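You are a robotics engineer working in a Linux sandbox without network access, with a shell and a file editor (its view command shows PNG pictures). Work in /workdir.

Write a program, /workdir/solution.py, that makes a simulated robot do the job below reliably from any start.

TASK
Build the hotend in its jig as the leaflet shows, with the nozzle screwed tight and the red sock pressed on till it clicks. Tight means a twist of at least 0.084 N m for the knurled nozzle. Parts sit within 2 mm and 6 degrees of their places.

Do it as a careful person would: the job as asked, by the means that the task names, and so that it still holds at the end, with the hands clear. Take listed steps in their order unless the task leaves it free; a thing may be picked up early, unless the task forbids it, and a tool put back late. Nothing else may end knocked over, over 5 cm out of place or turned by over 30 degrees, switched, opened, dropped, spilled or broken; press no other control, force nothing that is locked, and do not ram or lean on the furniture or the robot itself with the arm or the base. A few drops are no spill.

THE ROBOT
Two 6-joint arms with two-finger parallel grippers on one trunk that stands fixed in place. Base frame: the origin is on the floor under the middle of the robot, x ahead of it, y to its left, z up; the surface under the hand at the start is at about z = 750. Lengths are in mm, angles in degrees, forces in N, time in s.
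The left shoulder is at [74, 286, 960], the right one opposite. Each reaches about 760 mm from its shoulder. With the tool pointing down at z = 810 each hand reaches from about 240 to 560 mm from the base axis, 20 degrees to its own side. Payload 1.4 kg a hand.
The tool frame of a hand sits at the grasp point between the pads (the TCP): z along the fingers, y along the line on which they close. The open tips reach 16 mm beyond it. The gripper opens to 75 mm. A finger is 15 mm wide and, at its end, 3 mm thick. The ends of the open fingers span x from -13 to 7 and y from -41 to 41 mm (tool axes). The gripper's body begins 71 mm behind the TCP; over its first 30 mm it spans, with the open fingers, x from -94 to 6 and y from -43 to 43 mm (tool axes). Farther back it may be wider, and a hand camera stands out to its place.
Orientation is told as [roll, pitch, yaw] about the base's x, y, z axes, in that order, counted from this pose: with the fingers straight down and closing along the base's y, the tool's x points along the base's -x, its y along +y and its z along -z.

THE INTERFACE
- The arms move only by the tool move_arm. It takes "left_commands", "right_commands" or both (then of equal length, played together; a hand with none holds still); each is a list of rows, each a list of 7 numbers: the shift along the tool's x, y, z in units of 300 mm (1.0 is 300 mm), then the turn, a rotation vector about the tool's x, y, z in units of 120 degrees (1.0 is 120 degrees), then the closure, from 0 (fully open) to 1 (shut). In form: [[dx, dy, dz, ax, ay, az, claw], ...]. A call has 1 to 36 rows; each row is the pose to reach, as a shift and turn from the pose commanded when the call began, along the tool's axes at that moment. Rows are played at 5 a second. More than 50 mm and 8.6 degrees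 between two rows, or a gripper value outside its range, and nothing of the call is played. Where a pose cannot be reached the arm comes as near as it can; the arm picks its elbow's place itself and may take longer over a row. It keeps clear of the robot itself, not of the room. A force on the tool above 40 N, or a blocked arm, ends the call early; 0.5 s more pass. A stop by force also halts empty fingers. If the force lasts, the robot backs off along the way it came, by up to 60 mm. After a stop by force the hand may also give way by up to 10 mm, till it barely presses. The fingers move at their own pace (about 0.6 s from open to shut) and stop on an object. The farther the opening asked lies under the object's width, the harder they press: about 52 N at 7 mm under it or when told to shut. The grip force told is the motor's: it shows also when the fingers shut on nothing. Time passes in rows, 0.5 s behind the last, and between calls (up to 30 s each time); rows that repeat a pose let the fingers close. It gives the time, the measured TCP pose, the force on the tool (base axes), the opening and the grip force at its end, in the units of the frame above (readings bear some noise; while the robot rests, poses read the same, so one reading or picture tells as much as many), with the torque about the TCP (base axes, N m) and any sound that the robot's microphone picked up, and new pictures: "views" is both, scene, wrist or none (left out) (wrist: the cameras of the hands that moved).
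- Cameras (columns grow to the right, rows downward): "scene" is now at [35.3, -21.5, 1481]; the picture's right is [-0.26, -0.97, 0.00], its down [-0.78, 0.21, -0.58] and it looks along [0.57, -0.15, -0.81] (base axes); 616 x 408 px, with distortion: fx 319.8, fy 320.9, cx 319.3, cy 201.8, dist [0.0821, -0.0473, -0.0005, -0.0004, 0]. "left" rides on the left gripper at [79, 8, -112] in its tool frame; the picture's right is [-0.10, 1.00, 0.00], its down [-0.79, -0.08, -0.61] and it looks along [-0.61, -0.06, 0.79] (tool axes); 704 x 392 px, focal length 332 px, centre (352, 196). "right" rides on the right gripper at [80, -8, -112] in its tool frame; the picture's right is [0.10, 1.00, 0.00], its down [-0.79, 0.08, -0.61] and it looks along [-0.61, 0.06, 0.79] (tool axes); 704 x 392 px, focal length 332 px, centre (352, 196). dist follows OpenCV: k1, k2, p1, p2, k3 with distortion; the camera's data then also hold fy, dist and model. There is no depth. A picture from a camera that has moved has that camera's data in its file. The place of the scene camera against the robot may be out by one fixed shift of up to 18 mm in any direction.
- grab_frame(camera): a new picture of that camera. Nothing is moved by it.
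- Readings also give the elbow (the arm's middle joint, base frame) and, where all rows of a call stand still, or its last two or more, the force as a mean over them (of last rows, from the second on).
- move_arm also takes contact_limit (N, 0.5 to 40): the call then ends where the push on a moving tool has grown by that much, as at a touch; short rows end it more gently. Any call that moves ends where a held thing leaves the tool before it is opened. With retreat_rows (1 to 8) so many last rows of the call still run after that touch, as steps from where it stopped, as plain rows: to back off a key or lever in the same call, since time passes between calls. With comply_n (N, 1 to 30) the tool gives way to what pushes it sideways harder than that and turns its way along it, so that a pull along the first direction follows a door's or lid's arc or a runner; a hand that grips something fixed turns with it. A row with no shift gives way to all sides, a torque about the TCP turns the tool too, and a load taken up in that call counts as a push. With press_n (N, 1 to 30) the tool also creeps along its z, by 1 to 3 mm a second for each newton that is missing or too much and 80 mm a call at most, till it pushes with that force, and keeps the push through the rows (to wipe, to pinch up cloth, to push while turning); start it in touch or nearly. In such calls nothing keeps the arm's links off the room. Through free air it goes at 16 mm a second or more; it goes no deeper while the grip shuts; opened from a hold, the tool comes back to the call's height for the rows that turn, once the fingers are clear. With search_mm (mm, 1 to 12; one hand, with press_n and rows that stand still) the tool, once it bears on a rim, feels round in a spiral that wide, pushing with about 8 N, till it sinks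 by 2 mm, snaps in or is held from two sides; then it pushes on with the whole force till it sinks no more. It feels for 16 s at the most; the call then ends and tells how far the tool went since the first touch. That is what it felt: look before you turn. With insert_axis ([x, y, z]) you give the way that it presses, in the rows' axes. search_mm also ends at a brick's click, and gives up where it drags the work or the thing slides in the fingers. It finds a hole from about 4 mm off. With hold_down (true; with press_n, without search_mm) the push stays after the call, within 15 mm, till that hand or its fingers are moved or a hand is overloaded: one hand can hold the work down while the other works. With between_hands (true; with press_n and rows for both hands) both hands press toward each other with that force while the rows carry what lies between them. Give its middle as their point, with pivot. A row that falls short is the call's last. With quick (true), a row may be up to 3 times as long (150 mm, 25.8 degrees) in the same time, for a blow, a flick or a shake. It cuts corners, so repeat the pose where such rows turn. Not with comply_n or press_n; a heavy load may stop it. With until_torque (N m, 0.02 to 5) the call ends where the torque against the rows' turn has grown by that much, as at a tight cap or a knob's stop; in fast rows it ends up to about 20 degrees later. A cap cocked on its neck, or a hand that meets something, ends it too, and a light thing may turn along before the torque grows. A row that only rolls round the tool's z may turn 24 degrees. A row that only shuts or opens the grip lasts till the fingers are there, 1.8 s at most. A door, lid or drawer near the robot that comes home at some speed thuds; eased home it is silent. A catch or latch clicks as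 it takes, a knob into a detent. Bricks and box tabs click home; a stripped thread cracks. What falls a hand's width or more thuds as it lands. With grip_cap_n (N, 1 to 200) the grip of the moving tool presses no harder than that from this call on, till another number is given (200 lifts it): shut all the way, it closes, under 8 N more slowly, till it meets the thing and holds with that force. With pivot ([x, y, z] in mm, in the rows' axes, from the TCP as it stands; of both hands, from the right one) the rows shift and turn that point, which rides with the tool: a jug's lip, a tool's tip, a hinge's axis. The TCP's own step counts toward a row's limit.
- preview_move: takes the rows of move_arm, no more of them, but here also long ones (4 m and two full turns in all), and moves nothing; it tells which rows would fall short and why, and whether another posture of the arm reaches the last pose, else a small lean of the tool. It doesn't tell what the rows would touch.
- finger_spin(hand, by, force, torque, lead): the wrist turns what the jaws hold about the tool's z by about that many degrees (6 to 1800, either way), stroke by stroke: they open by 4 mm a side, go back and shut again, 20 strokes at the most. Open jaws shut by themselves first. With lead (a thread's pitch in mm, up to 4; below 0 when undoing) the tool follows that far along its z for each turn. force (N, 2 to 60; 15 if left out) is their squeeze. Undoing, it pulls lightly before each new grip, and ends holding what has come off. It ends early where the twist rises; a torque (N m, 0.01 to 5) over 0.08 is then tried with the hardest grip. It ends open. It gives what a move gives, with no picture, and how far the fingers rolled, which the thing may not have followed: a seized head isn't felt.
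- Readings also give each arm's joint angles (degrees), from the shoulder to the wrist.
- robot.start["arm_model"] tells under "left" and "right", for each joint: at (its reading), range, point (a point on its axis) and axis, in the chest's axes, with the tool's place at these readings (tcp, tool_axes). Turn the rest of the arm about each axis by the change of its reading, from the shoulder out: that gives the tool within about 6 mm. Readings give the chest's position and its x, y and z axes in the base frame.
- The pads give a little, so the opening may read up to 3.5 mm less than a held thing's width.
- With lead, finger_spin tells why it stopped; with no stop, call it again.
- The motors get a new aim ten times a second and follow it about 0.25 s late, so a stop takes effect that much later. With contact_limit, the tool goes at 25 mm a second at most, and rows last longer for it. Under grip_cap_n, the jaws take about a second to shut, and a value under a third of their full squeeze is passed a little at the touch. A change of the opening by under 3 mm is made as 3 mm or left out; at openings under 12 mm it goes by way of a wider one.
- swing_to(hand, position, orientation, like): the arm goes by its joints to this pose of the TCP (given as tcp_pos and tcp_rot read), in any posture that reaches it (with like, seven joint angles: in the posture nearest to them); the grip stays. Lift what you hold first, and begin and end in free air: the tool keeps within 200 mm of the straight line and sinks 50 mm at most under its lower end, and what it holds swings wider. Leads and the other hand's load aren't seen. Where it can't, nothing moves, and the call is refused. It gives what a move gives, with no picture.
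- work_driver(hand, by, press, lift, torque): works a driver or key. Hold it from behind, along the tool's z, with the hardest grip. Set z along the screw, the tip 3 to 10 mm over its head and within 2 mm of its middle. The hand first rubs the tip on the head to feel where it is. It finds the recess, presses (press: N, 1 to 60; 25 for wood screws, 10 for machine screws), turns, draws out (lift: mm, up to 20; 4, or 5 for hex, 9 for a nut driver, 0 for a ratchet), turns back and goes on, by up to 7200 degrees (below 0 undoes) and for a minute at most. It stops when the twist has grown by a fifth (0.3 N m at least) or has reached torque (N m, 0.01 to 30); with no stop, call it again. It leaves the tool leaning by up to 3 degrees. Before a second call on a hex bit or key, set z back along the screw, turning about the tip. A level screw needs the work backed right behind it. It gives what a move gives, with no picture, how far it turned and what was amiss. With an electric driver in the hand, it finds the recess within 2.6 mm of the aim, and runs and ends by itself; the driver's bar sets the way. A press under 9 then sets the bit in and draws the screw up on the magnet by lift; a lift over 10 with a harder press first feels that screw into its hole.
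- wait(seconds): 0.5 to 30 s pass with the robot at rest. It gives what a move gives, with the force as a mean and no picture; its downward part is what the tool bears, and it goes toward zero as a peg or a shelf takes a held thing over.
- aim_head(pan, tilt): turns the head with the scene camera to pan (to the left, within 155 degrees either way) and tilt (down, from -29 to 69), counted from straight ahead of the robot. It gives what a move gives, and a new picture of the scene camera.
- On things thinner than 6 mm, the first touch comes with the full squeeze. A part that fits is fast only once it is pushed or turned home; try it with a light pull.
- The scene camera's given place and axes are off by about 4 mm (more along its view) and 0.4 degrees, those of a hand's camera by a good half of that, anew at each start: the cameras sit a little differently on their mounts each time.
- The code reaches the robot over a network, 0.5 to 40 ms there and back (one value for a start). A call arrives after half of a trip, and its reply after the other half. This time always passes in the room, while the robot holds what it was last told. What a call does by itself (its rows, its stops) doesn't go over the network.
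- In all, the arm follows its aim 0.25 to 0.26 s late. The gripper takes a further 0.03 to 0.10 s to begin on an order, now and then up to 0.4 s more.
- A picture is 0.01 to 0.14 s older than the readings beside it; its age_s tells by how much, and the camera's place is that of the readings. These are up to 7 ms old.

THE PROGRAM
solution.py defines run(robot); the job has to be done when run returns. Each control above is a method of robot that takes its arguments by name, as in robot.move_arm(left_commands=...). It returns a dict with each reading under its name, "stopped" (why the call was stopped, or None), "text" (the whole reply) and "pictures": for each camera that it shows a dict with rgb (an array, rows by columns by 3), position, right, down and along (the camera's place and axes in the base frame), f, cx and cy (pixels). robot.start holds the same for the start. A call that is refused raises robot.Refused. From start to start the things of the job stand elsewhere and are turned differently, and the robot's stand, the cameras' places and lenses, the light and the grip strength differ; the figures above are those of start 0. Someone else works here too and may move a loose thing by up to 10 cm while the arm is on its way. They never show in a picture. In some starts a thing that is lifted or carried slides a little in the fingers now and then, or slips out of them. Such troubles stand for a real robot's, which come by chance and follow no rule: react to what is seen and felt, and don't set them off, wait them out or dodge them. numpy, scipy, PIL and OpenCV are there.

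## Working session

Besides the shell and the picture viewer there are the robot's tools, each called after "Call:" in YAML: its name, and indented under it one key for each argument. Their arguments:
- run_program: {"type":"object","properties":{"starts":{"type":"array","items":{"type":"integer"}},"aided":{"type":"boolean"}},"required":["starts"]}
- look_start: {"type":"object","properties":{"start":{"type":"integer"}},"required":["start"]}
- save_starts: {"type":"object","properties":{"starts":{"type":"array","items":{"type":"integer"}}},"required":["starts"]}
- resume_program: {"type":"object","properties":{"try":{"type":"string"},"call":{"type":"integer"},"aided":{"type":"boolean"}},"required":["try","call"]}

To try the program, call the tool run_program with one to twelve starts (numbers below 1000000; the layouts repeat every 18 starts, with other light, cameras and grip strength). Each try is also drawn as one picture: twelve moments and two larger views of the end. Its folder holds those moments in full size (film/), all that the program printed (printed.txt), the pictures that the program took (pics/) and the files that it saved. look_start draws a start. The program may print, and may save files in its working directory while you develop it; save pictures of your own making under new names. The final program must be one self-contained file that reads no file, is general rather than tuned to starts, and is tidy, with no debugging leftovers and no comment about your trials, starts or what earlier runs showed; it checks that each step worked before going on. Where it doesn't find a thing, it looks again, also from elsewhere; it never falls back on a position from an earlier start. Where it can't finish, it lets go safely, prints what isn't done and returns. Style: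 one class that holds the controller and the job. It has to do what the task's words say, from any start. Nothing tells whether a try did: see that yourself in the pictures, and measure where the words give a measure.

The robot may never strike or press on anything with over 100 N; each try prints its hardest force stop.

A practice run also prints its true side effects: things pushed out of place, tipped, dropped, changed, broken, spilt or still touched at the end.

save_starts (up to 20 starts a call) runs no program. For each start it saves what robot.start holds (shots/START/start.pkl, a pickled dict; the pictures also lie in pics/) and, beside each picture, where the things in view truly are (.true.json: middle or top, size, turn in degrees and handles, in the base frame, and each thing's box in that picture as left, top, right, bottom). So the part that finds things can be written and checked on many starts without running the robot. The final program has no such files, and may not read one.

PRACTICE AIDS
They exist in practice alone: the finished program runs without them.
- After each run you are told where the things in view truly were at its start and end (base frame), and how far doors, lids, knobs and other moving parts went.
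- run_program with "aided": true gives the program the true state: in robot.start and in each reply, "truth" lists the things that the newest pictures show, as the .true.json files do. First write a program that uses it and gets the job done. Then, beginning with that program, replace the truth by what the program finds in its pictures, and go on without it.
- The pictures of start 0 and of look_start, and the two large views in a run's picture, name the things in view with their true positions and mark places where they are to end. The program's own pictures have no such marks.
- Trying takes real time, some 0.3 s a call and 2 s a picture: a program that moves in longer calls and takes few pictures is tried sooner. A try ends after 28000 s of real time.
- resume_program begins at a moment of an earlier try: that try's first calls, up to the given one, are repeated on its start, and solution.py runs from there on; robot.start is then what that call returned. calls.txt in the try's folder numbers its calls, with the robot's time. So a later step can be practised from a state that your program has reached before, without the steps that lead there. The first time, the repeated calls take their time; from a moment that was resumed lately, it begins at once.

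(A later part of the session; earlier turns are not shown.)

```bash
cd /workdir; ls; ls -la --time-style=full-iso runs/031_*/log.txt; wc -l src/*.py
```

```text
__pycache__
an1.py
an2.py
an3.py
an4.py
bun.py
dev.py
devjob.py
dv.py
ed.py
fin3.pkl
geo.py
jigfits.pkl
kin.py
lg.py
m2.py
m_all.py
m_all2.py
m_col.py
m_fin.py
m_fin2.py
m_fin3.py
m_jig.py
m_parts.py
m_stack.py
m_tray.py
mock.py
mont.py
old_shapes.py
pics
plt.py
runs
sheet.py
shots
sights.pkl
solution.py
src
src_old1
src_old2
src_old3
start0
t.py
t1.py
t2.py
t3.py
t4.py
t5.py
t6.py
t_an.py
t_an2.py
t_b.py
t_c.py
t_cp.py
t_cp2.py
t_feat.py
t_feat2.py
t_j.py
t_n.py
t_off.py
t_p.py
t_r.py
t_s2.py
t_s3.py
t_sc.py
t_search.py
t_set.py
t_trk.py
t_v1.py
tab.py
tab2.py
v
vis0.py
-rw-r--r-- 1 agent agent  73804 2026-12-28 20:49:24.944787185 +0000 runs/031_start36/log.txt
-rw-r--r-- 1 agent agent  84603 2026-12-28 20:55:03.232798844 +0000 runs/031_start37/log.txt
-rw-r--r-- 1 agent agent  26696 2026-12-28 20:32:29.676752195 +0000 runs/031_start38/log.txt
-rw-r--r-- 1 agent agent  95422 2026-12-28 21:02:11.388813600 +0000 runs/031_start40/log.txt
-rw-r--r-- 1 agent agent 105215 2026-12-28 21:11:19.308832484 +0000 runs/031_start42/log.txt
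-rw-r--r-- 1 agent agent  53712 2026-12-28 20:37:59.072763547 +0000 runs/031_start44/log.txt
-rw-r--r-- 1 agent agent 101568 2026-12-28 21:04:18.468817980 +0000 runs/031_start45/log.txt
-rw-r--r-- 1 agent agent  79737 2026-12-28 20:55:43.160800220 +0000 runs/031_start46/log.txt
-rw-r--r-- 1 agent agent  75899 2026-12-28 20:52:37.324793816 +0000 runs/031_start48/log.txt
-rw-r--r-- 1 agent agent  86943 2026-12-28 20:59:16.616807577 +0000 runs/031_start49/log.txt
-rw-r--r-- 1 agent agent  51869 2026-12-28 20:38:45.784765157 +0000 runs/031_start50/log.txt
-rw-r--r-- 1 agent agent  34911 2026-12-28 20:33:03.192753350 +0000 runs/031_start51/log.txt
  115 src/a_geo.py
   64 src/b_shapes.py
   77 src/c_arm.py
  167 src/d_sight.py
  169 src/e_belief.py
  105 src/e_search.py
  114 src/f_plan.py
  718 src/g_job.py
 1529 total
```

```bash
cd /workdir; cat src/g_job.py
```

```text
from f_plan import *

FLIGHT = BENCH + 130
OTHER = {'left': 'right', 'right': 'left'}
PINCH = np.array([-2.0, 0.0, 11.0])
THREAD_PITCH = 1.0
# The twists (N m) that end a stroke: while the nozzle is run down, tightened and tested.
TWISTS = (0.12, 0.3, 0.11)
# How far behind and beside its aim a part is set down, try after try, and whether it is slid in at a cant.
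PECKS = ((0, 0, False), (0, 0, True), (1, 0, False), (0, 1, True), (0, -1, True), (-1, 0, False), (2, 0, True),
         (0.5, 1.5, False), (0.5, -1.5, False), (-2, 0, True))


class Trouble(Exception):
    """A step that did not work out."""


class Assembler:
    """The controller and the job: it finds the parts with the hand cameras and builds the hotend from them."""

    def __init__(self, robot):
        self.robot, start = robot, robot.start
        self.stands = {hand: frame(np.array(start['arm_model'][hand]['point'][0]) * [1, 1, 0] + start['chest position'])
                       for hand in SIDES}
        self.belief = Belief(self.stands)
        self.turned, self.tight, self.clicked, self.fumbles = 0, False, False, Counter()
        self.note(start)
        self.aim, self.claw, self.white = dict(self.belief.joints), dict.fromkeys(SIDES, 0.0), {}
        self.trust = dict.fromkeys(LOOKS, LOST)
        self.hand, self.grasp, self.take_anew = 'left', None, False
        for hand in SIDES:
            picture = start['pictures'][hand]
            axes = Rotation.from_matrix(np.array([picture[axis] for axis in ('right', 'down', 'along')]).T).as_matrix()
            mount = inverse(self.reading(hand)) @ frame(picture['position'], axes)
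            self.belief.put((hand, 'camera'), mount, spread(1.3, 1.3, 3.5, 0.2, 0.2, 0.2, mount[:3, :3]), hand)
            self.white[hand] = np.median(picture['rgb'][20:120].reshape(-1, 3), 0)

    # ---- What is known ----

    def reading(self, hand):
        turned = Rotation.from_euler('xyz', self.reply[hand + '_tcp_rot'], degrees=True).as_matrix()
        return frame(self.reply[hand + '_tcp_pos'], turned @ DOWN)

    def width(self, hand):
        return self.reply[hand + '_width']

    def note(self, reply):
        """Take in the readings of a reply, and notice if the sock clicks or the held part is gone."""
        self.reply, name = reply, self.held()
        self.clicked |= self.tight and any(sound in str(reply.get('heard')) for sound in ('snap', 'click'))
        for hand in SIDES:
            self.belief.arm_read(hand, solve(hand, inverse(self.stands[hand]) @ self.reading(hand)))
        if name and self.width(self.hand) < 3:
            self.belief.put(name, upright([*self.centre(name)[:2], BENCH]), spread(*[5] * 6))
            self.trust[name] = LOST

    def held(self):
        return next((name for name in PARTS if self.belief.parents.get(name) in SIDES), None)

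    def seated(self):
        return [name for name, part in PARTS.items() if self.belief.parents.get(name) == part.support]

    def known(self, *without):
        return [name for name in LOOKS if self.trust[name] >= SURE and name not in without]

    def centre(self, name):
        return apply(self.belief.pose(name), LOOKS[name].centre)

    def seat_of(self, name):
        return self.belief.pose(PARTS[name].support) @ frame(PARTS[name].seat)

    def height(self, name):
        """How far a part is above its seat."""
        return (inverse(self.seat_of(name)) @ self.belief.pose(name))[2, 3]

    def terrain(self, *without):
        return Terrain({name: self.belief.pose(name) for name in SHAPES
                        if self.trust[name] > LIKELY or name in FLOORS and name in self.belief.values}, without)

    # ---- Moving ----

    def moved(self, hand, aim, reply, may_stop=False):
        """Take in the reply to a move, and make sure that the move went through with what the hand held."""
        name = self.held()
        self.note(reply)
        self.aim[hand] = self.belief.joints[hand] if reply['stopped'] else aim
        self.belief.flex[hand] = (self.belief.joints[hand] - self.aim[hand]) * FLEX
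        if name != self.held():
            raise Trouble(f'the {name} slipped out of the fingers')
        if reply['stopped'] and not may_stop:
            raise Trouble(f'the arm was stopped: {reply["stopped"]}')

    def play(self, hand, aims, width=None, **options):
        """Send joint aims as rows, with more rows between those that lie far apart."""
        if width is not None:
            self.claw[hand] = float(np.clip(1 - width / OPENING, 0, 1))
        path = [self.aim[hand]]
        for aim in aims:
            step = offset(links(hand, aim)[0], links(hand, path[-1])[0])
            count = int(max(np.linalg.norm(step[:3]) / 30, np.linalg.norm(step[3:]) / (7 * DEGREE))) + 1
            path += list(np.linspace(path[-1], aim, count + 1)[1:])
        for first in range(1, len(path), 36):
            batch, start = path[first:first + 36], inverse(links(hand, self.aim[hand])[0])
            steps = [start @ links(hand, aim)[0] for aim in batch]
            rows = [[*map(float, np.r_[step[:3, 3] / 300, np.degrees(rotvec(step[:3, :3])) / 120]), self.claw[hand]]
                    for step in steps]
            reply = self.robot.move_arm(**{hand + '_commands': rows}, views='none', **options)
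            self.moved(hand, batch[-1], reply, 'until_torque' in options)
            if reply['stopped']:
                return

    def aims_along(self, hand, poses):
        """Joint aims that lead the tool through true poses, each joint led by its lag and slack."""
        place, aim, aims = self.belief.joints[hand] + self.belief.slack[hand], self.aim[hand], []
        for pose in poses:
            wanted = self.belief.joints_for(hand, pose)
            way = wanted - place
            moves = np.abs(way) > 0.07 * DEGREE
            led = np.where(way > 0, np.maximum(wanted + SLACK + LAG_UP, aim + 0.7 * way),
                           np.minimum(wanted - SLACK - LAG_DOWN, aim + 0.7 * way))
            aim = np.clip(np.where(moves, led, aim), *JOINT_RANGE)
            place = np.where(moves, wanted, place)
            aims.append(aim)
        return aims

    def follow(self, hand, poses, width=None, push=0.0, **options):
        """Lead the tool through true poses, its fingertips pushing down with a force."""
        aims = [aim + give(hand, aim, apply(links(hand, aim)[0], PINCH), -Z * push) for aim in self.aims_along(hand, poses)]
        self.play(hand, aims + aims[-1:], width, **options)

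    def line(self, hand, goal, pace=12.0, width=None):
        """Lead the tool straight to a true pose, by `pace` mm a row."""
        here = self.belief.pose(hand)
        way = offset(goal, here)
        count = int(np.clip(max(np.linalg.norm(way[:3]), np.linalg.norm(way[3:]) * 150) / pace + 1, 1, 24))
        self.follow(hand, [nudged(here, way * k / count) for k in range(1, count + 1)], width)

    def lift(self, hand, height):
        self.line(hand, shifted(self.belief.pose(hand), Z * height), 6)

    def settle(self, hand, goal, tolerance, tries=3):
        """Lead the tool to a pose, and make up for what it falls short. Tells whether nothing held it up."""
        for _ in range(tries):
            self.line(hand, goal, 8)
            miss = offset(self.belief.pose(hand), goal)[:3]
            if np.linalg.norm(miss * [1, 1, 0.6]) < tolerance or miss[2] > 6:
                break
        return miss[2] < 3.5

    def grip(self, hand, width, **options):
        self.play(hand, [self.aim[hand]] * 2, width, **options)

    def relax(self, hand):
        """Bring the aim to where the arm is, so that it presses on nothing."""
        self.play(hand, [self.belief.joints[hand]] * 2)

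    def swing(self, hand, goal):
        """Go to a true pose by the joints, through free air."""
        aim = np.clip(self.belief.joints_for(hand, goal), *JOINT_RANGE)
        pose = self.stands[hand] @ links(hand, aim)[0]
        turned = Rotation.from_matrix(pose[:3, :3] @ DOWN).as_euler('xyz', degrees=True)
        self.moved(hand, aim, self.robot.swing_to(hand=hand, position=pose[:3, 3].tolist(), orientation=turned.tolist(),
                                                  like=np.insert(np.degrees(aim), 2, 0).tolist()))

    def raised(self, hand, pose, height):
        """A pose lifted by so much and, where that is high, drawn back a little to stay in reach."""
        inward = unit((self.stands[hand] - pose)[:3, 3] * [1, 1, 0])
        return shifted(pose, Z * height + inward * 0.35 * max(height - 30, 0))

    def fly(self, hand, goal):
        """Rise and swing to a high pose, on a way that sags no lower and bulges no farther ahead than its ends."""
        here = self.belief.pose(hand)
        if here[2, 3] < FLIGHT - 10:
            self.line(hand, self.raised(hand, here, FLIGHT - here[2, 3]), 25)
        ends = np.array([self.belief.pose(hand), goal])
        middle = self.stands[hand] @ links(hand, solve(hand, inverse(self.stands[hand]) @ ends).mean(0))[0]
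        sag, bulge = ends[:, 2, 3].min() - middle[2, 3], middle[0, 3] - max(ends[:, 0, 3].max(), 400)
        if sag > 10 or bulge > 5:
            self.swing(hand, shifted(middle, [-20 - max(bulge, 0), 0, max(sag, 0)]))
        self.swing(hand, goal)

    def park(self, hand):
        rest = hand_pose([240, -SIDES[hand] * 420, 960], -SIDES[hand] * 33)
        if np.linalg.norm(offset(rest, self.belief.pose(hand))[:3]) > 40:
            self.fly(hand, rest)

    def travel(self, hand, goal, width=None):
        """Bring the tool to a pose, passing over all that stands on the bench, with the other arm out of the way."""
        self.park(OTHER[hand])
        self.hand = hand
        self.fly(hand, self.raised(hand, goal, max(FLIGHT - goal[2, 3], 0)))
        self.line(hand, goal, 20, width)

    # ---- Seeing ----

    def look(self):
        hand = self.hand
        view = View(self.robot.grab_frame(camera=hand)['pictures'][hand], self.white[hand])
        view.camera, view.fingers = (hand, 'camera'), fingers(self.width(hand))
        return view

    def calibrate(self, hand):
        """Find where a hand's camera truly sits, from the fingers as it sees them at three openings."""
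        self.hand, views = hand, []
        for width in (OPENING, 35, 0):
            self.grip(hand, width)
            views.append(self.look())
        expected, _, covariance = self.belief.relative(hand, (hand, 'camera'))
        self.belief.learn(hand, (hand, 'camera'), *match_fingers(views, expected, covariance))

    def view_of(self, target, distance, aside, hands=SIDES):
        """A picture of a point from about that far and that side, by the hand that gets there best; or None."""
        terrain, choices = self.terrain(self.held()), []
        pitches, beyond, shares = lattice(np.arange(-15, -56, -5), [0, 30, 60], [0, 0.5, 1]).T
        for hand in [self.hand] if self.held() else hands:
            outward, eye = (target - self.stands[hand][:3, 3])[:2], self.belief.values[hand, 'camera'][:3, 3]
            yaws = aside + shares * np.degrees(np.arctan2(*outward[::-1]))
            poses = np.array([hand_pose(target, yaw, pitch) @ frame(-eye - turn(Y, -20) @ Z * (distance + more))
                              for yaw, pitch, more in zip(yaws, pitches, beyond)])
            costs = self.costs(terrain, hand, poses, 0 * beyond) + beyond / 30 + shares
            choices.append((costs.min() + 0.5 * (hand != self.hand) + np.hypot(*outward) / 120, hand, poses[costs.argmin()]))
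        cost, hand, pose = min(choices, key=lambda choice: choice[0])
        if cost < 12:
            self.travel(hand, pose, None if self.held() else 0)
            return self.look()
        return None

    def shapes_in(self, view, names):
        """The fingers and the named things, as shapes with their poses against the camera."""
        camera = inverse(self.belief.pose(view.camera))
        return [(shape, camera @ self.belief.pose(key))
                for shape, key in [(view.fingers, self.hand), *[(SHAPES[name], name) for name in names]]]

    def unrest(self, name):
        """The covariances of how far a thing may drift between two looks, and of how far a jolt may take it."""
        parent, value = self.belief.parents[name], self.belief.values[name]
        pivot = PINCH - value[:3, 3] if parent in SIDES else value[:3, :3] @ LOOKS[name].centre
        if name in FLOORS:
            sizes = (0.15, 0.15, 0, 0, 0, 0.15), (6, 6, 0, 0, 0, 5)
        elif parent in SIDES:
            sizes = (0.2, 0.05, 0.2, 0.1, 0.5, 0.1), (3, 0.2, 3, 1.5, 10, 1.5)
        else:
            sizes = ((0.05, 0.05, 0, 0, 0, 0), (2, 2, 4, 7, 7, 3)) if parent else ([0.1] * 6, (4, 4, 1, 5, 5, 10))
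        return [about(pivot, spread(*size)) for size in sizes]

    def shape_of(self, name):
        """A thing's shape; that of the soft sock is squashed while the fingers hold it."""
        if name == self.held() == 'sock':
            return Shape(*SHAPES[name].skins_at(np.diag([1, min((self.width(self.hand) + 0.5) / self.grasp.width, 1), 1, 1])))
        return SHAPES[name]

    def learn(self, view, name, fit, steady=False):
        """Take in a fit, the less so the weaker it is; the tray's round rim shows no sharp edges. A fit that comes as
        a surprise tells of a jolt or, if the thing is held steady by its seat, is wrong."""
        weight = np.clip((fit.score - LOOKS[name].least) / 0.4, 0.3, 1) ** 2 / (25 if name == 'tray' else 1)
        expected, _, covariance = self.belief.relative(name, view.camera)
        miss = offset(fit.seen, expected)
        if miss @ np.linalg.solve(covariance + np.linalg.inv(fit.evidence * weight), miss) > 25:
            if steady:
                return
            self.belief.loosen(name, self.unrest(name)[1])
            if name == 'jig':
                self.belief.doubt_arm(self.hand)
        self.belief.learn(name, view.camera, fit.seen, fit.evidence * weight)

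    def track(self, view, name, in_doubt=False):
        """Look for a thing where it is expected, or where a jolt may have taken it, and learn from what is seen.
        Gives the fit's score above the least, or None where too little of the thing is in sight to tell."""
        (drift, jolt), steady = self.unrest(name), name in self.seated() and not in_doubt
        self.belief.loosen(name, drift)
        expected, jacobian, covariance = self.belief.relative(name, view.camera)
        if np.linalg.norm(expected[:3, 3]) > reach_of_sight(name):
            return None
        shape, others, own = self.shape_of(name), self.shapes_in(view, self.known(name)), jacobian[:, self.belief.slot(name)]
        fit, least = match(view, shape, expected, covariance, others), LOOKS[name].least
        if fit.share and (in_doubt or fit.score < 2.6 and not steady):
            wide = match(view, shape, expected, covariance + own @ jolt @ own.T + spread(2, 2, 2, 1, 1, 1), others, 60)
            fit = wide if wide.score > max(fit.score + 0.1, least + 0.25, 2) else fit
        if fit.score > least:
< truncated lines 280-444 >
...usable, 2, 0], -poses[usable, 2, 2]))
            costs[usable] = (terrain.cost(hand, poses[usable], joints[usable], widths[usable]) + 5 / room[usable]
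                             + ((lean + 10) / 40) ** 2 + (poses[usable, 2, 1] / 0.2) ** 2)
        return costs

    def options(self, terrain, name, grasps, pose):
        """For each hand and grasp, the lowest price of holding a part at a pose, and the tool pose that has it."""
        poses = ways_round(name, pose)[None] @ np.array([grasp.pose for grasp in grasps])[:, None]
        widths = np.repeat([grasp.width + grasp.gap for grasp in grasps], poses.shape[1])
        costs = np.array([self.costs(terrain, hand, poses.reshape(-1, 4, 4), widths).reshape(poses.shape[:2]) for hand in SIDES])
        return costs.min(2), poses[np.arange(len(grasps)), costs.argmin(2)]

    def plan(self, name):
        """The next move of a part on its way to its seat: hand, grasp, tool poses at both ends, and the stage on
        which it is put down (None for the seat)."""
        grasps, terrain = grasps_of(name), self.terrain(name)
        if self.held():
            grasps.insert(0, self.grasp._replace(pose=inverse(self.belief.values[name])))
        own = np.array([3 + grasp.cost + 2 * self.fumbles[name, grasp.width] for grasp in grasps])
        start, takes = self.options(terrain, name, grasps, self.belief.pose(name))
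        if self.held():
            start[:] = np.inf
            start[list(SIDES).index(self.hand), 0] = 0
        places, onward = [shifted(self.seat_of(name), Z * PARTS[name].short)], np.array([np.inf if self.take_anew else 0])
        costs, puts = (each[None] for each in self.options(terrain, name, grasps, places[0]))
        if (start + own + costs).min() + onward[0] > 8:
            stages, risks = zip(*stages_of(name, terrain))
            places += stages
            costs, puts = (np.array(each) for each in zip(*[self.options(terrain, name, grasps, place) for place in places]))
            hops = np.array([(costs + own + each).min((1, 2)) for each in costs[1:]])
            direct = np.r_[0, hops[:, 0] + risks]
            onward = np.r_[onward, np.minimum((hops + direct).min(1), 100) + risks]
        total = start + own + costs + onward[:, None, None]
        place, side, k = np.unravel_index(total.argmin(), total.shape)
        if not total.min() < (200 if self.held() else 45):
            raise Trouble(f'no grasp of the {name} is in reach')
        self.total = total.min(), start[side, k], costs[place, side, k], onward[place]
        return list(SIDES)[side], grasps[k], takes[side, k], puts[place, side, k], places[place] if place else None

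    def tool_for(self, name, place, near):
        """The tool pose that has the held part at a place, the way round that comes nearest to a given pose."""
        poses = ways_round(name, place) @ inverse(self.belief.values[name])
        return poses[np.einsum('kij,ij->k', poses[:, :3, :3], near[:3, :3]).argmax()]

    def at_knurl(self, yaw, pitch):
        knurl = apply(self.belief.pose('nozzle'), PARTS['nozzle'].grips[0][2])
        return hand_pose(knurl - Z * 0.1 * pitch, yaw, pitch) @ frame([1, 0, -13.5])

    def stroke(self):
        """The hand, its lean and the yaws of the best clockwise stroke round the nozzle."""
        terrain, yaws, choices = self.terrain('nozzle', 'core', 'ring'), np.arange(200, -201, -6), []
        for hand in SIDES:
            for pitch in range(0, -41, -5):
                poses = np.array([self.at_knurl(yaw, pitch) for yaw in yaws])
                costs = self.costs(terrain, hand, poses, np.full(len(yaws), 22.0))
                for count in range(8, 31, 2):
                    worst = sliding_window_view(costs, count).max(1)
                    choices.append((worst.min() + 60 / count - pitch / 8, hand, pitch, yaws[worst.argmin():][:count]))
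        cost, *best = min(choices, key=lambda choice: choice[0])
        if not cost < 25:
            raise Trouble('the nozzle is out of reach')
        return best

    # ---- The steps of the job ----

    def pick(self, name):
        """Take up a loose part, with a grasp that gets it on its way to its seat."""
        self.inspect(name)
        self.take_anew = False
        hand, self.grasp, take, _, _ = self.plan(name)
        hold = inverse(self.belief.pose(name)) @ take
        self.travel(hand, self.raised(hand, take, 55), self.grasp.width + self.grasp.gap)
        for height, tolerance in ((18, 1.0), (0, 0.8)):
            view = self.look()
            self.track(view, 'tray')
            if self.missing(view, name):
                raise Trouble(f'the {name} is not where it was')
            if not (clear := self.settle(hand, shifted(self.belief.pose(name) @ hold, Z * height), tolerance)):
                break
        if clear:
            self.grip(hand, 0, grip_cap_n=PARTS[name].squeeze)
        if not (clear and (-10 if name == 'sock' else -4) < self.width(hand) - self.grasp.width < 2.5):
            self.fumbles[name, self.grasp.width] += 1
            raise Trouble(f'the fingers did not close on the {name} as meant')
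        reached = inverse(self.belief.pose(name) @ hold) @ self.belief.pose(hand)
        value = inverse(self.grasp.pose @ frame(reached[:3, 3] * [1, 0, 1], turn(Y, np.degrees(rotvec(reached[:3, :3])[1]))))
        self.belief.put(name, value, about(PINCH - value[:3, 3], spread(1.2, 0.3, 1.2, 1, 3, 1)), hand)
        self.lift(hand, 30)
        self.take_anew = self.missing(self.look(), name)

    def deliver(self, name):
        """Bring the held part to its seat or, where it has to be taken anew for that, to the free bench."""
        hand, _, _, put, stage = self.plan(name)
        part = PARTS[name]
        if stage is None:
            self.insert(name, hand, put)
            self.release(name, frame(part.seat + Z * part.proud), spread(*[0.3] * 6), part.support)
            self.confirm(name, part.proud)
            return
        self.travel(hand, self.tool_for(name, shifted(stage, Z * 35), put))
        self.track(self.look(), name)
        self.settle(hand, self.tool_for(name, shifted(stage, Z * 4), put), 1.5)
        self.line(hand, self.tool_for(name, shifted(stage, -Z * 2), put), 2)
        self.release(name, stage, rest_spread(name, stage, 2, 5), None)
        if self.take_anew and self.seated():
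            self.confirm(last := self.seated()[-1], 0 if self.tight else PARTS[last].proud)

    def insert(self, name, hand, put):
        """Lower the held part into its seat. Where it bears on a rim, lift it, aim anew and feel for the gap."""
        part, joints = PARTS[name], self.belief.joints_for(hand, put)
        slide = drift(hand, joints, apply(links(hand, joints)[0], PINCH))
        ahead, left = unit(slide), np.cross(Z, unit(slide))

        def at(height, back=0.0, aside=0.0, cant=0.0):
            shift = Z * height + left * aside - ahead * (back + min(np.linalg.norm(slide), 1) * 0.6)
            return self.tool_for(name, nudged(self.seat_of(name), np.r_[shift, left * cant * DEGREE]), put)

        def look_again(slip):
            self.belief.loosen(name, self.unrest(name)[0] * slip ** 2)
            view = self.look()
            self.check_jig(view, part.support)
            return not self.missing(view, name)

        self.travel(hand, at(part.entry + 30))
        if not look_again(4):
            self.take_anew = True
            raise Trouble(f'the {name} has shifted in the fingers')
        self.settle(hand, at(part.entry + 5), 1.0)
        look_again(1)
        self.settle(hand, at(part.entry + 3), 0.8)
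        level, misses = part.entry, 0
        may_cant = part.cant and leeway(self.belief.joints_for(hand, at(part.entry + 3, 0, 0, part.cant))) > 1
        while misses < len(PECKS):
            low, (back, aside, canted) = max(level - 6, part.short - 4), PECKS[misses]
            start, end = (back, aside), (back, aside)
            if canted and may_cant and level > part.entry - 1:
                start, end = (back + 2.5, aside, part.cant), (back - 3, aside, part.cant)
            if misses:
                self.relax(hand)
                self.settle(hand, at(level + 3, *start), 0.8)
            path = [at(height, *start) for height in np.linspace(self.height(name), low, 5)[1:]]
            if start != end:
                path += [at(low, *step) for step in [*np.linspace(start, end, 6)[1:], *np.linspace(end, [0, 0, 0], 5)]]
            elif misses:
                path += [at(low, back, aside + 4 * np.sin(k * np.pi / 3)) for k in range(1, 7)]
            self.follow(hand, path)
            if misses % 2 or self.height(name) < part.short + 1.2:
                look_again(2)
            if self.height(name) < part.short + (1.2 if misses < 2 else min(2.8, part.entry / 2)):
                return
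            misses = 0 if self.height(name) < level - 2.2 else misses + 1
            level = level if misses else self.height(name)
        self.take_anew = True
        raise Trouble(f'the {name} does not go in')

    def release(self, name, pose, covariance, parent):
        self.relax(self.hand)
        self.belief.put(name, pose, covariance, parent)
        self.grip(self.hand, self.grasp.width + min(self.grasp.gap, 10))
        self.lift(self.hand, 25)

    def screw(self):
        """Turn the nozzle by its knurl, stroke by stroke, till it is down and a stroke ends on the twist. Then give it
        a short firm turn, and test it: one more stroke has to end on the twist."""
        hand, pitch, yaws = self.stroke()
        yaw, firm = yaws[len(yaws) // 2], 0
        self.travel(hand, shifted(self.at_knurl(yaw, pitch), Z * 30), 22)
        for height in (12, 0):
            self.check_jig(self.look(), 'core', 'nozzle')
            self.settle(hand, shifted(self.at_knurl(yaw, pitch), Z * height), 1.0, 2)
        for _ in range(round(3200 / np.ptp(yaws)) + 3):
            self.follow(hand, [self.at_knurl(back, pitch) for back in yaws[yaws >= yaw - 3][::-1]])
            self.belief.loosen('nozzle', spread(0, 0, 0.3, 0, 0, 0))
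            self.check_jig(self.look(), 'core', 'nozzle')
            self.settle(hand, self.at_knurl(yaws[0], pitch), 1.0, 2)
            self.grip(hand, 0, grip_cap_n=48)
            if self.width(hand) < 9:
                raise Trouble('the fingers missed the knurl')
            self.follow(hand, [self.at_knurl(each, pitch) for each in (yaws[1:9] if firm == 1 else yaws[1:])], push=4,
                        until_torque=TWISTS[firm])
            stopped, heading = self.reply['stopped'], -self.belief.pose(hand)[:2, 0]
            yaw = yaws[0] - np.clip((yaws[0] + 30 - np.degrees(np.arctan2(*heading[::-1]))) % 360 - 30, 0, np.ptp(yaws))
            self.turned += max(yaws[0] - yaw, 60)
            sunk = np.clip(self.height('nozzle'), 0, (yaws[0] - yaw) / 360 * THREAD_PITCH)
            self.belief.values['nozzle'] = shifted(self.belief.values['nozzle'], -Z * sunk)
            down = self.height('nozzle') < 3.5 and self.turned / 360 * THREAD_PITCH > PARTS['nozzle'].proud - 1
            firm += bool(down and (stopped or firm == 1))
            self.relax(hand)
            self.grip(hand, 22)
            if firm == len(TWISTS):
                self.tight = True
                self.belief.values['nozzle'] = frame(PARTS['nozzle'].seat)
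                self.lift(hand, 25)
                return
        raise Trouble('the nozzle does not get tight')

    def press(self):
        """Press the sock on with the fingertips, harder and harder till it clicks."""
        top = Z * SHAPES['sock'].corners[:, 2].max()
        grasps = [Grasp(hand_pose(top, 0, pitch) @ frame([-5 if pitch else 1, 0, -16]), 12, 0, -pitch / 8)
                  for pitch in range(0, -41, -5)]
        costs, poses = self.options(self.terrain('sock', 'nozzle'), 'sock', grasps, self.belief.pose('sock'))
        side, k = np.unravel_index((costs + [grasp.cost for grasp in grasps]).argmin(), costs.shape)
        if not costs[side, k] < 25:
            raise Trouble('the sock is out of reach')
        hand, hold = list(SIDES)[side], inverse(self.belief.pose('sock')) @ poses[side, k]
        self.travel(hand, shifted(poses[side, k], Z * 25), 12)
        self.check_jig(self.look(), 'sock')
        self.settle(hand, shifted(self.belief.pose('sock') @ hold, Z * 3), 0.8)
        aim = self.aims_along(hand, [self.belief.pose('sock') @ hold])[0]
        newton = give(hand, aim, apply(links(hand, aim)[0], [-grasps[k].pose[0, 3], 0, 16]), -Z)
        for force in range(4, 45, 4):
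            self.play(hand, [aim + newton * (force - less) for less in (3, 2, 1, 0, 0)])
            if self.clicked:
                break
        self.play(hand, [aim + newton * less for less in np.linspace(force, 0, 8)])
        self.lift(hand, 25)
        if not self.clicked:
            raise Trouble('the sock does not click')

    def back_off(self):
        """Take the pressure off after a step that went wrong, and get the hand clear."""
        self.relax(self.hand)
        if not self.held():
            self.grip(self.hand, self.width(self.hand) + 10)
        if self.belief.pose(self.hand)[2, 3] < FLIGHT + 20:
            self.lift(self.hand, 45)

    def undone(self):
        """What is left of the job, in its order."""
        steps = [name for name in PARTS if name not in self.seated()]
        if not self.tight:
            steps.insert(len(steps) - ('sock' in steps), 'screw')
        return steps + ([] if self.clicked else ['press'])

    def advance(self):
        """Do the next thing that the job calls for."""
        step = self.held() or self.undone()[0]
        lost = [name for name in (*FLOORS, step) if self.trust.get(name, SURE) < SURE]
        if lost:
            self.find(lost[0])
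        elif step in PARTS:
            (self.deliver if self.held() else self.pick)(step)
        else:
            (self.screw if step == 'screw' else self.press)()

    def attempt(self, action, *arguments):
        """Carry out an action, and tell whether it went through."""
        try:
            action(*arguments)
        except (Trouble, self.robot.Refused) as trouble:
            print(f'Setback: {trouble}')
            return False
        return True

    def build(self):
        self.attempt(self.survey)
        effort = 0
        while self.undone() and effort < 100:
            effort += 1
            if not self.attempt(self.advance):
                effort += 4
                self.attempt(self.back_off)
        if self.held():
            self.take_anew = True
            self.attempt(self.deliver, self.held())
        for hand in SIDES:
            self.attempt(self.park, hand)
        names = {'screw': 'screwing the nozzle tight', 'press': 'pressing the sock on'}
        left = [names.get(step, f'fitting the {step}') for step in self.undone()]
        print('Not done: ' + ', '.join(left) if left else 'The hotend is built.')


def run(robot):
    Assembler(robot).build()
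```

```bash
cd /workdir; sed -n 278,447p src/g_job.py
```

```text
            fit = wide if wide.score > max(fit.score + 0.1, least + 0.25, 2) else fit
        if fit.score > least:
            self.learn(view, name, fit, steady)
        return fit.score - least if fit.score > least or fit.share > 0.45 else None

    def missing(self, view, *names):
        """Track things in a view. True where some of them should show in it, and none does."""
        scores = [score for name in dict.fromkeys(names) if (score := self.track(view, name)) is not None]
        return bool(scores) and max(scores) < -0.1

    def odds(self, name, places):
        """How likely a thing is to be at these places: most so on the tray, least so among the gear behind it."""
        if name == 'tray':
            return np.interp(places[..., 0], [560, 640], [1, 0])
        behind = np.interp(places[..., 0] - self.centre('tray')[0], [58, 72, 130, 135], [1, 0.6, 0.5, 0])
        on_tray = (np.abs(apply(inverse(self.belief.pose('tray')), places)[..., :2]) < FLOORS['tray'][:2]).all(-1)
        return np.where(on_tray, 1.0 if name in PARTS else 0.2, behind * (0.85 if name in PARTS else 1))

    def seek(self, view, name, places=None):
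        """Search a view for a thing (the jig with all that sits in it), everywhere or about some places. Take up the
        best fit if it deserves more trust than the thing has, and tell whether it does."""
        view.room, _, view.doubt = self.belief.relative(None, view.camera)
        riders = self.seated() if name == 'jig' else []
        shape = Shape(*SHAPES[name].skins, *[skin for part in riders
                                             for skin in SHAPES[part].skins_at(self.belief.relative(part, name)[0])])
        floors = [(inverse(self.belief.pose(floor)), FLOORS[floor]) for floor in self.known(*PARTS) if name in PARTS]

        def floor(point):
            return BENCH + max([0] + [size[2] for pose, size in floors if (np.abs(apply(pose, point)[:2]) < size[:2]).all()])

        def merit(fit, rest):
            centre = apply(rest, LOOKS[name].centre)
            if name == 'nozzle' and rest[2, 2] > 0.9 and np.linalg.norm(apply(floors[0][0], centre)[:2] - NOZZLE_HOLDER) > 10:
                return LOST
            toppled = name != 'nozzle' and rest[2, 2] < 0.8
            return fit.score - LOOKS[name].par - 0.5 * (1 - self.odds(name, centre)) - 0.15 * toppled

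        if places is None:
            places = patches(view, name, self.shapes_in(view, self.known(name, *FLOORS, *riders)), self.odds(name, AREA))
            if name in self.belief.values and np.linalg.norm(apply(view.room, self.centre(name))) < reach_of_sight(name):
                places.append(self.centre(name))
        others, best = self.shapes_in(view, self.known(name, *riders)), (max(self.trust[name] + 0.08, LIKELY), None, None)
        for place in places:
            fits = [(merit(fit, rest), fit, rest) for fit, rest in search(view, name, shape, place, others, floor)]
            best = max([best, *fits], key=lambda each: each[0])
            if best[0] > CERTAIN:
                break
        trust, fit, rest = best
        if fit:
            self.belief.put(name, rest, rest_spread(name, rest, 30, 30))
            self.learn(view, name, fit)
            self.trust[name] = trust
        return bool(fit)

    def scan(self, view, names):
        """Check that loose things still are where they were, and search the view for those that aren't certain."""
        for name in names:
            if self.belief.parents.get(name) or name != 'tray' and self.trust['tray'] < SURE:
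                continue
            if self.trust[name] >= SURE and self.missing(view, name, *(self.seated() if name == 'jig' else [])):
                self.trust[name] = LOST
            if self.trust[name] < CERTAIN:
                self.seek(view, name)

    def survey(self):
        """Have each hand find its camera's place and look over the bench, then look closer at the tray's ends."""
        for hand in SIDES:
            self.park(hand)
            self.calibrate(hand)
            if view := self.view_of(np.array([465, -120 * SIDES[hand], BENCH]), 380, 0, [hand]):
                self.scan(view, FLOORS)
        for name in FLOORS:
            if self.trust[name] < SURE:
                self.find(name)
        for along in (-100, 100):
            if view := self.view_of(apply(self.belief.pose('tray'), X * along), 230, 0):
                self.scan(view, LOOKS)

    def lookouts(self, name):
        """Points at which to look for a thing, the likeliest first, each with a distance and a side."""
        near = 330 if name in FLOORS else 230
        if name in self.belief.values:
            yield from ((self.centre(name), near, aside) for aside in (0, 35, -35))
        if name in FLOORS:
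            yield from ((np.array([470, y, BENCH]), 380, 0) for y in ((60, -220) if name == 'tray' else (-220, 60)))
        else:
            yield from ((apply(self.belief.pose('tray'), X * along), near, aside) for aside in (30, -30) for along in (-110, 110))
        yield from ((point, near, aside) for aside in (0, 30) for point in lattice([480, 330], range(-400, 351, 150), [BENCH]))

    def find(self, name):
        """Look from one place after another till a thing is found."""
        self.trust[name] = LOST
        for count, lookout in enumerate(self.lookouts(name)):
            if view := self.view_of(*lookout):
                self.scan(view, FLOORS if name in FLOORS else LOOKS)
            if self.trust[name] >= SURE or count >= 5 and self.trust[name] > LIKELY:
                self.trust[name] = max(self.trust[name], SURE)
                return
        raise Trouble(f'the {name} is nowhere to be seen')

    def inspect(self, name):
        """Look closely at a loose part from several sides, till two views running agree on how it lies."""
        agreed = misses = 0
        for aside in (-30, 30, 0, -60, 60, -15, 15):
            if not (view := self.view_of(self.centre(name), 205, aside)):
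                continue
            self.scan(view, [other for other in LOOKS if other != name])
            if min(self.trust[floor] for floor in FLOORS) < SURE:
                raise Trouble('the tray or the jig is not where it was')
            score = self.track(view, name) or LOST
            self.trust[name] = score + LOOKS[name].least - LOOKS[name].par
            if self.seek(view, name, [self.centre(name)] if score > 0 else None):
                agreed = 1
            elif score > 0:
                agreed += 1
            else:
                misses += 1
            if name == 'fan' and not self.face_label(view):
                agreed = min(agreed, 1)
            if agreed == 2:
                self.trust[name] = max(self.trust[name], SURE)
                return
            if misses == 2:
                break
        self.trust[name] = LOST
        raise Trouble(f'the {name} is not where it seemed to be')

    def face_label(self, view):
        """Turn the believed fan about if a view shows its label to be on the other side. Tells whether it can show that."""
        seen = self.belief.relative('fan', view.camera)[0]
        side = unit(inverse(seen)[:3, 3])[1]
        if abs(side) > 0.25 and (hub_contrast(view, seen) > 0.15) != (side < 0):
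            self.belief.values['fan'] = self.belief.values['fan'] @ upright(0 * Z, 180)
        return abs(side) > 0.25

    def check_jig(self, view, *names):
        """Track the jig and some parts in it, and make sure that it still stands where it did."""
        if self.missing(view, 'jig', *self.seated()[1:2], *names):
            self.trust['jig'] = LOST
            raise Trouble('the jig is not where it was')

    def confirm(self, name, proud):
        """Make sure that a part sits in its place, from where the hand is or else from other sides."""
        part = PARTS[name]
        meant = frame(part.seat + Z * proud)
        for aside in (None, -30, 30, 0):
            if view := self.look() if aside is None else self.view_of(self.centre(name), 205, aside):
                self.belief.loosen(name, spread(0.3, 0.3, 2, 1, 1, 1))
                self.check_jig(view, part.support)
                score, off = self.track(view, name, True) or LOST, offset(self.belief.values[name], meant)
                if score > 0 and np.linalg.norm(off[:3]) < 1.8 and np.linalg.norm(off[3:5]) < 5 * DEGREE:
                    self.belief.put(name, meant, spread(0.3, 0.3, 0.2, 0.3, 0.3, 0.7), part.support)
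                    return
        pose = self.belief.pose(name)
        self.belief.put(name, pose, rest_spread(name, pose, 2, 4))
        raise Trouble(f'the {name} does not sit in its place')

    # ---- Planning ----

    def costs(self, terrain, hand, poses, widths):
        """The price of each tool pose, counting the reach to it and to a hover above it."""
        joints = self.belief.joints_for(hand, poses)
        hover = poses + np.outer([0, 0, 30, 0], [0, 0, 0, 1])
        room = np.minimum(leeway(joints), leeway(self.belief.joints_for(hand, hover)) + 1)
        costs, usable = np.full(len(poses), np.inf), (room > 1.5) & (poses[:, 2, 2] < -0.25)
        if usable.any():
            lean = np.degrees(np.arctan2(poses[usable, 2, 0], -poses[usable, 2, 2]))
            costs[usable] = (terrain.cost(hand, poses[usable], joints[usable], widths[usable]) + 5 / room[usable]
                             + ((lean + 10) / 40) ** 2 + (poses[usable, 2, 1] / 0.2) ** 2)
        return costs
```

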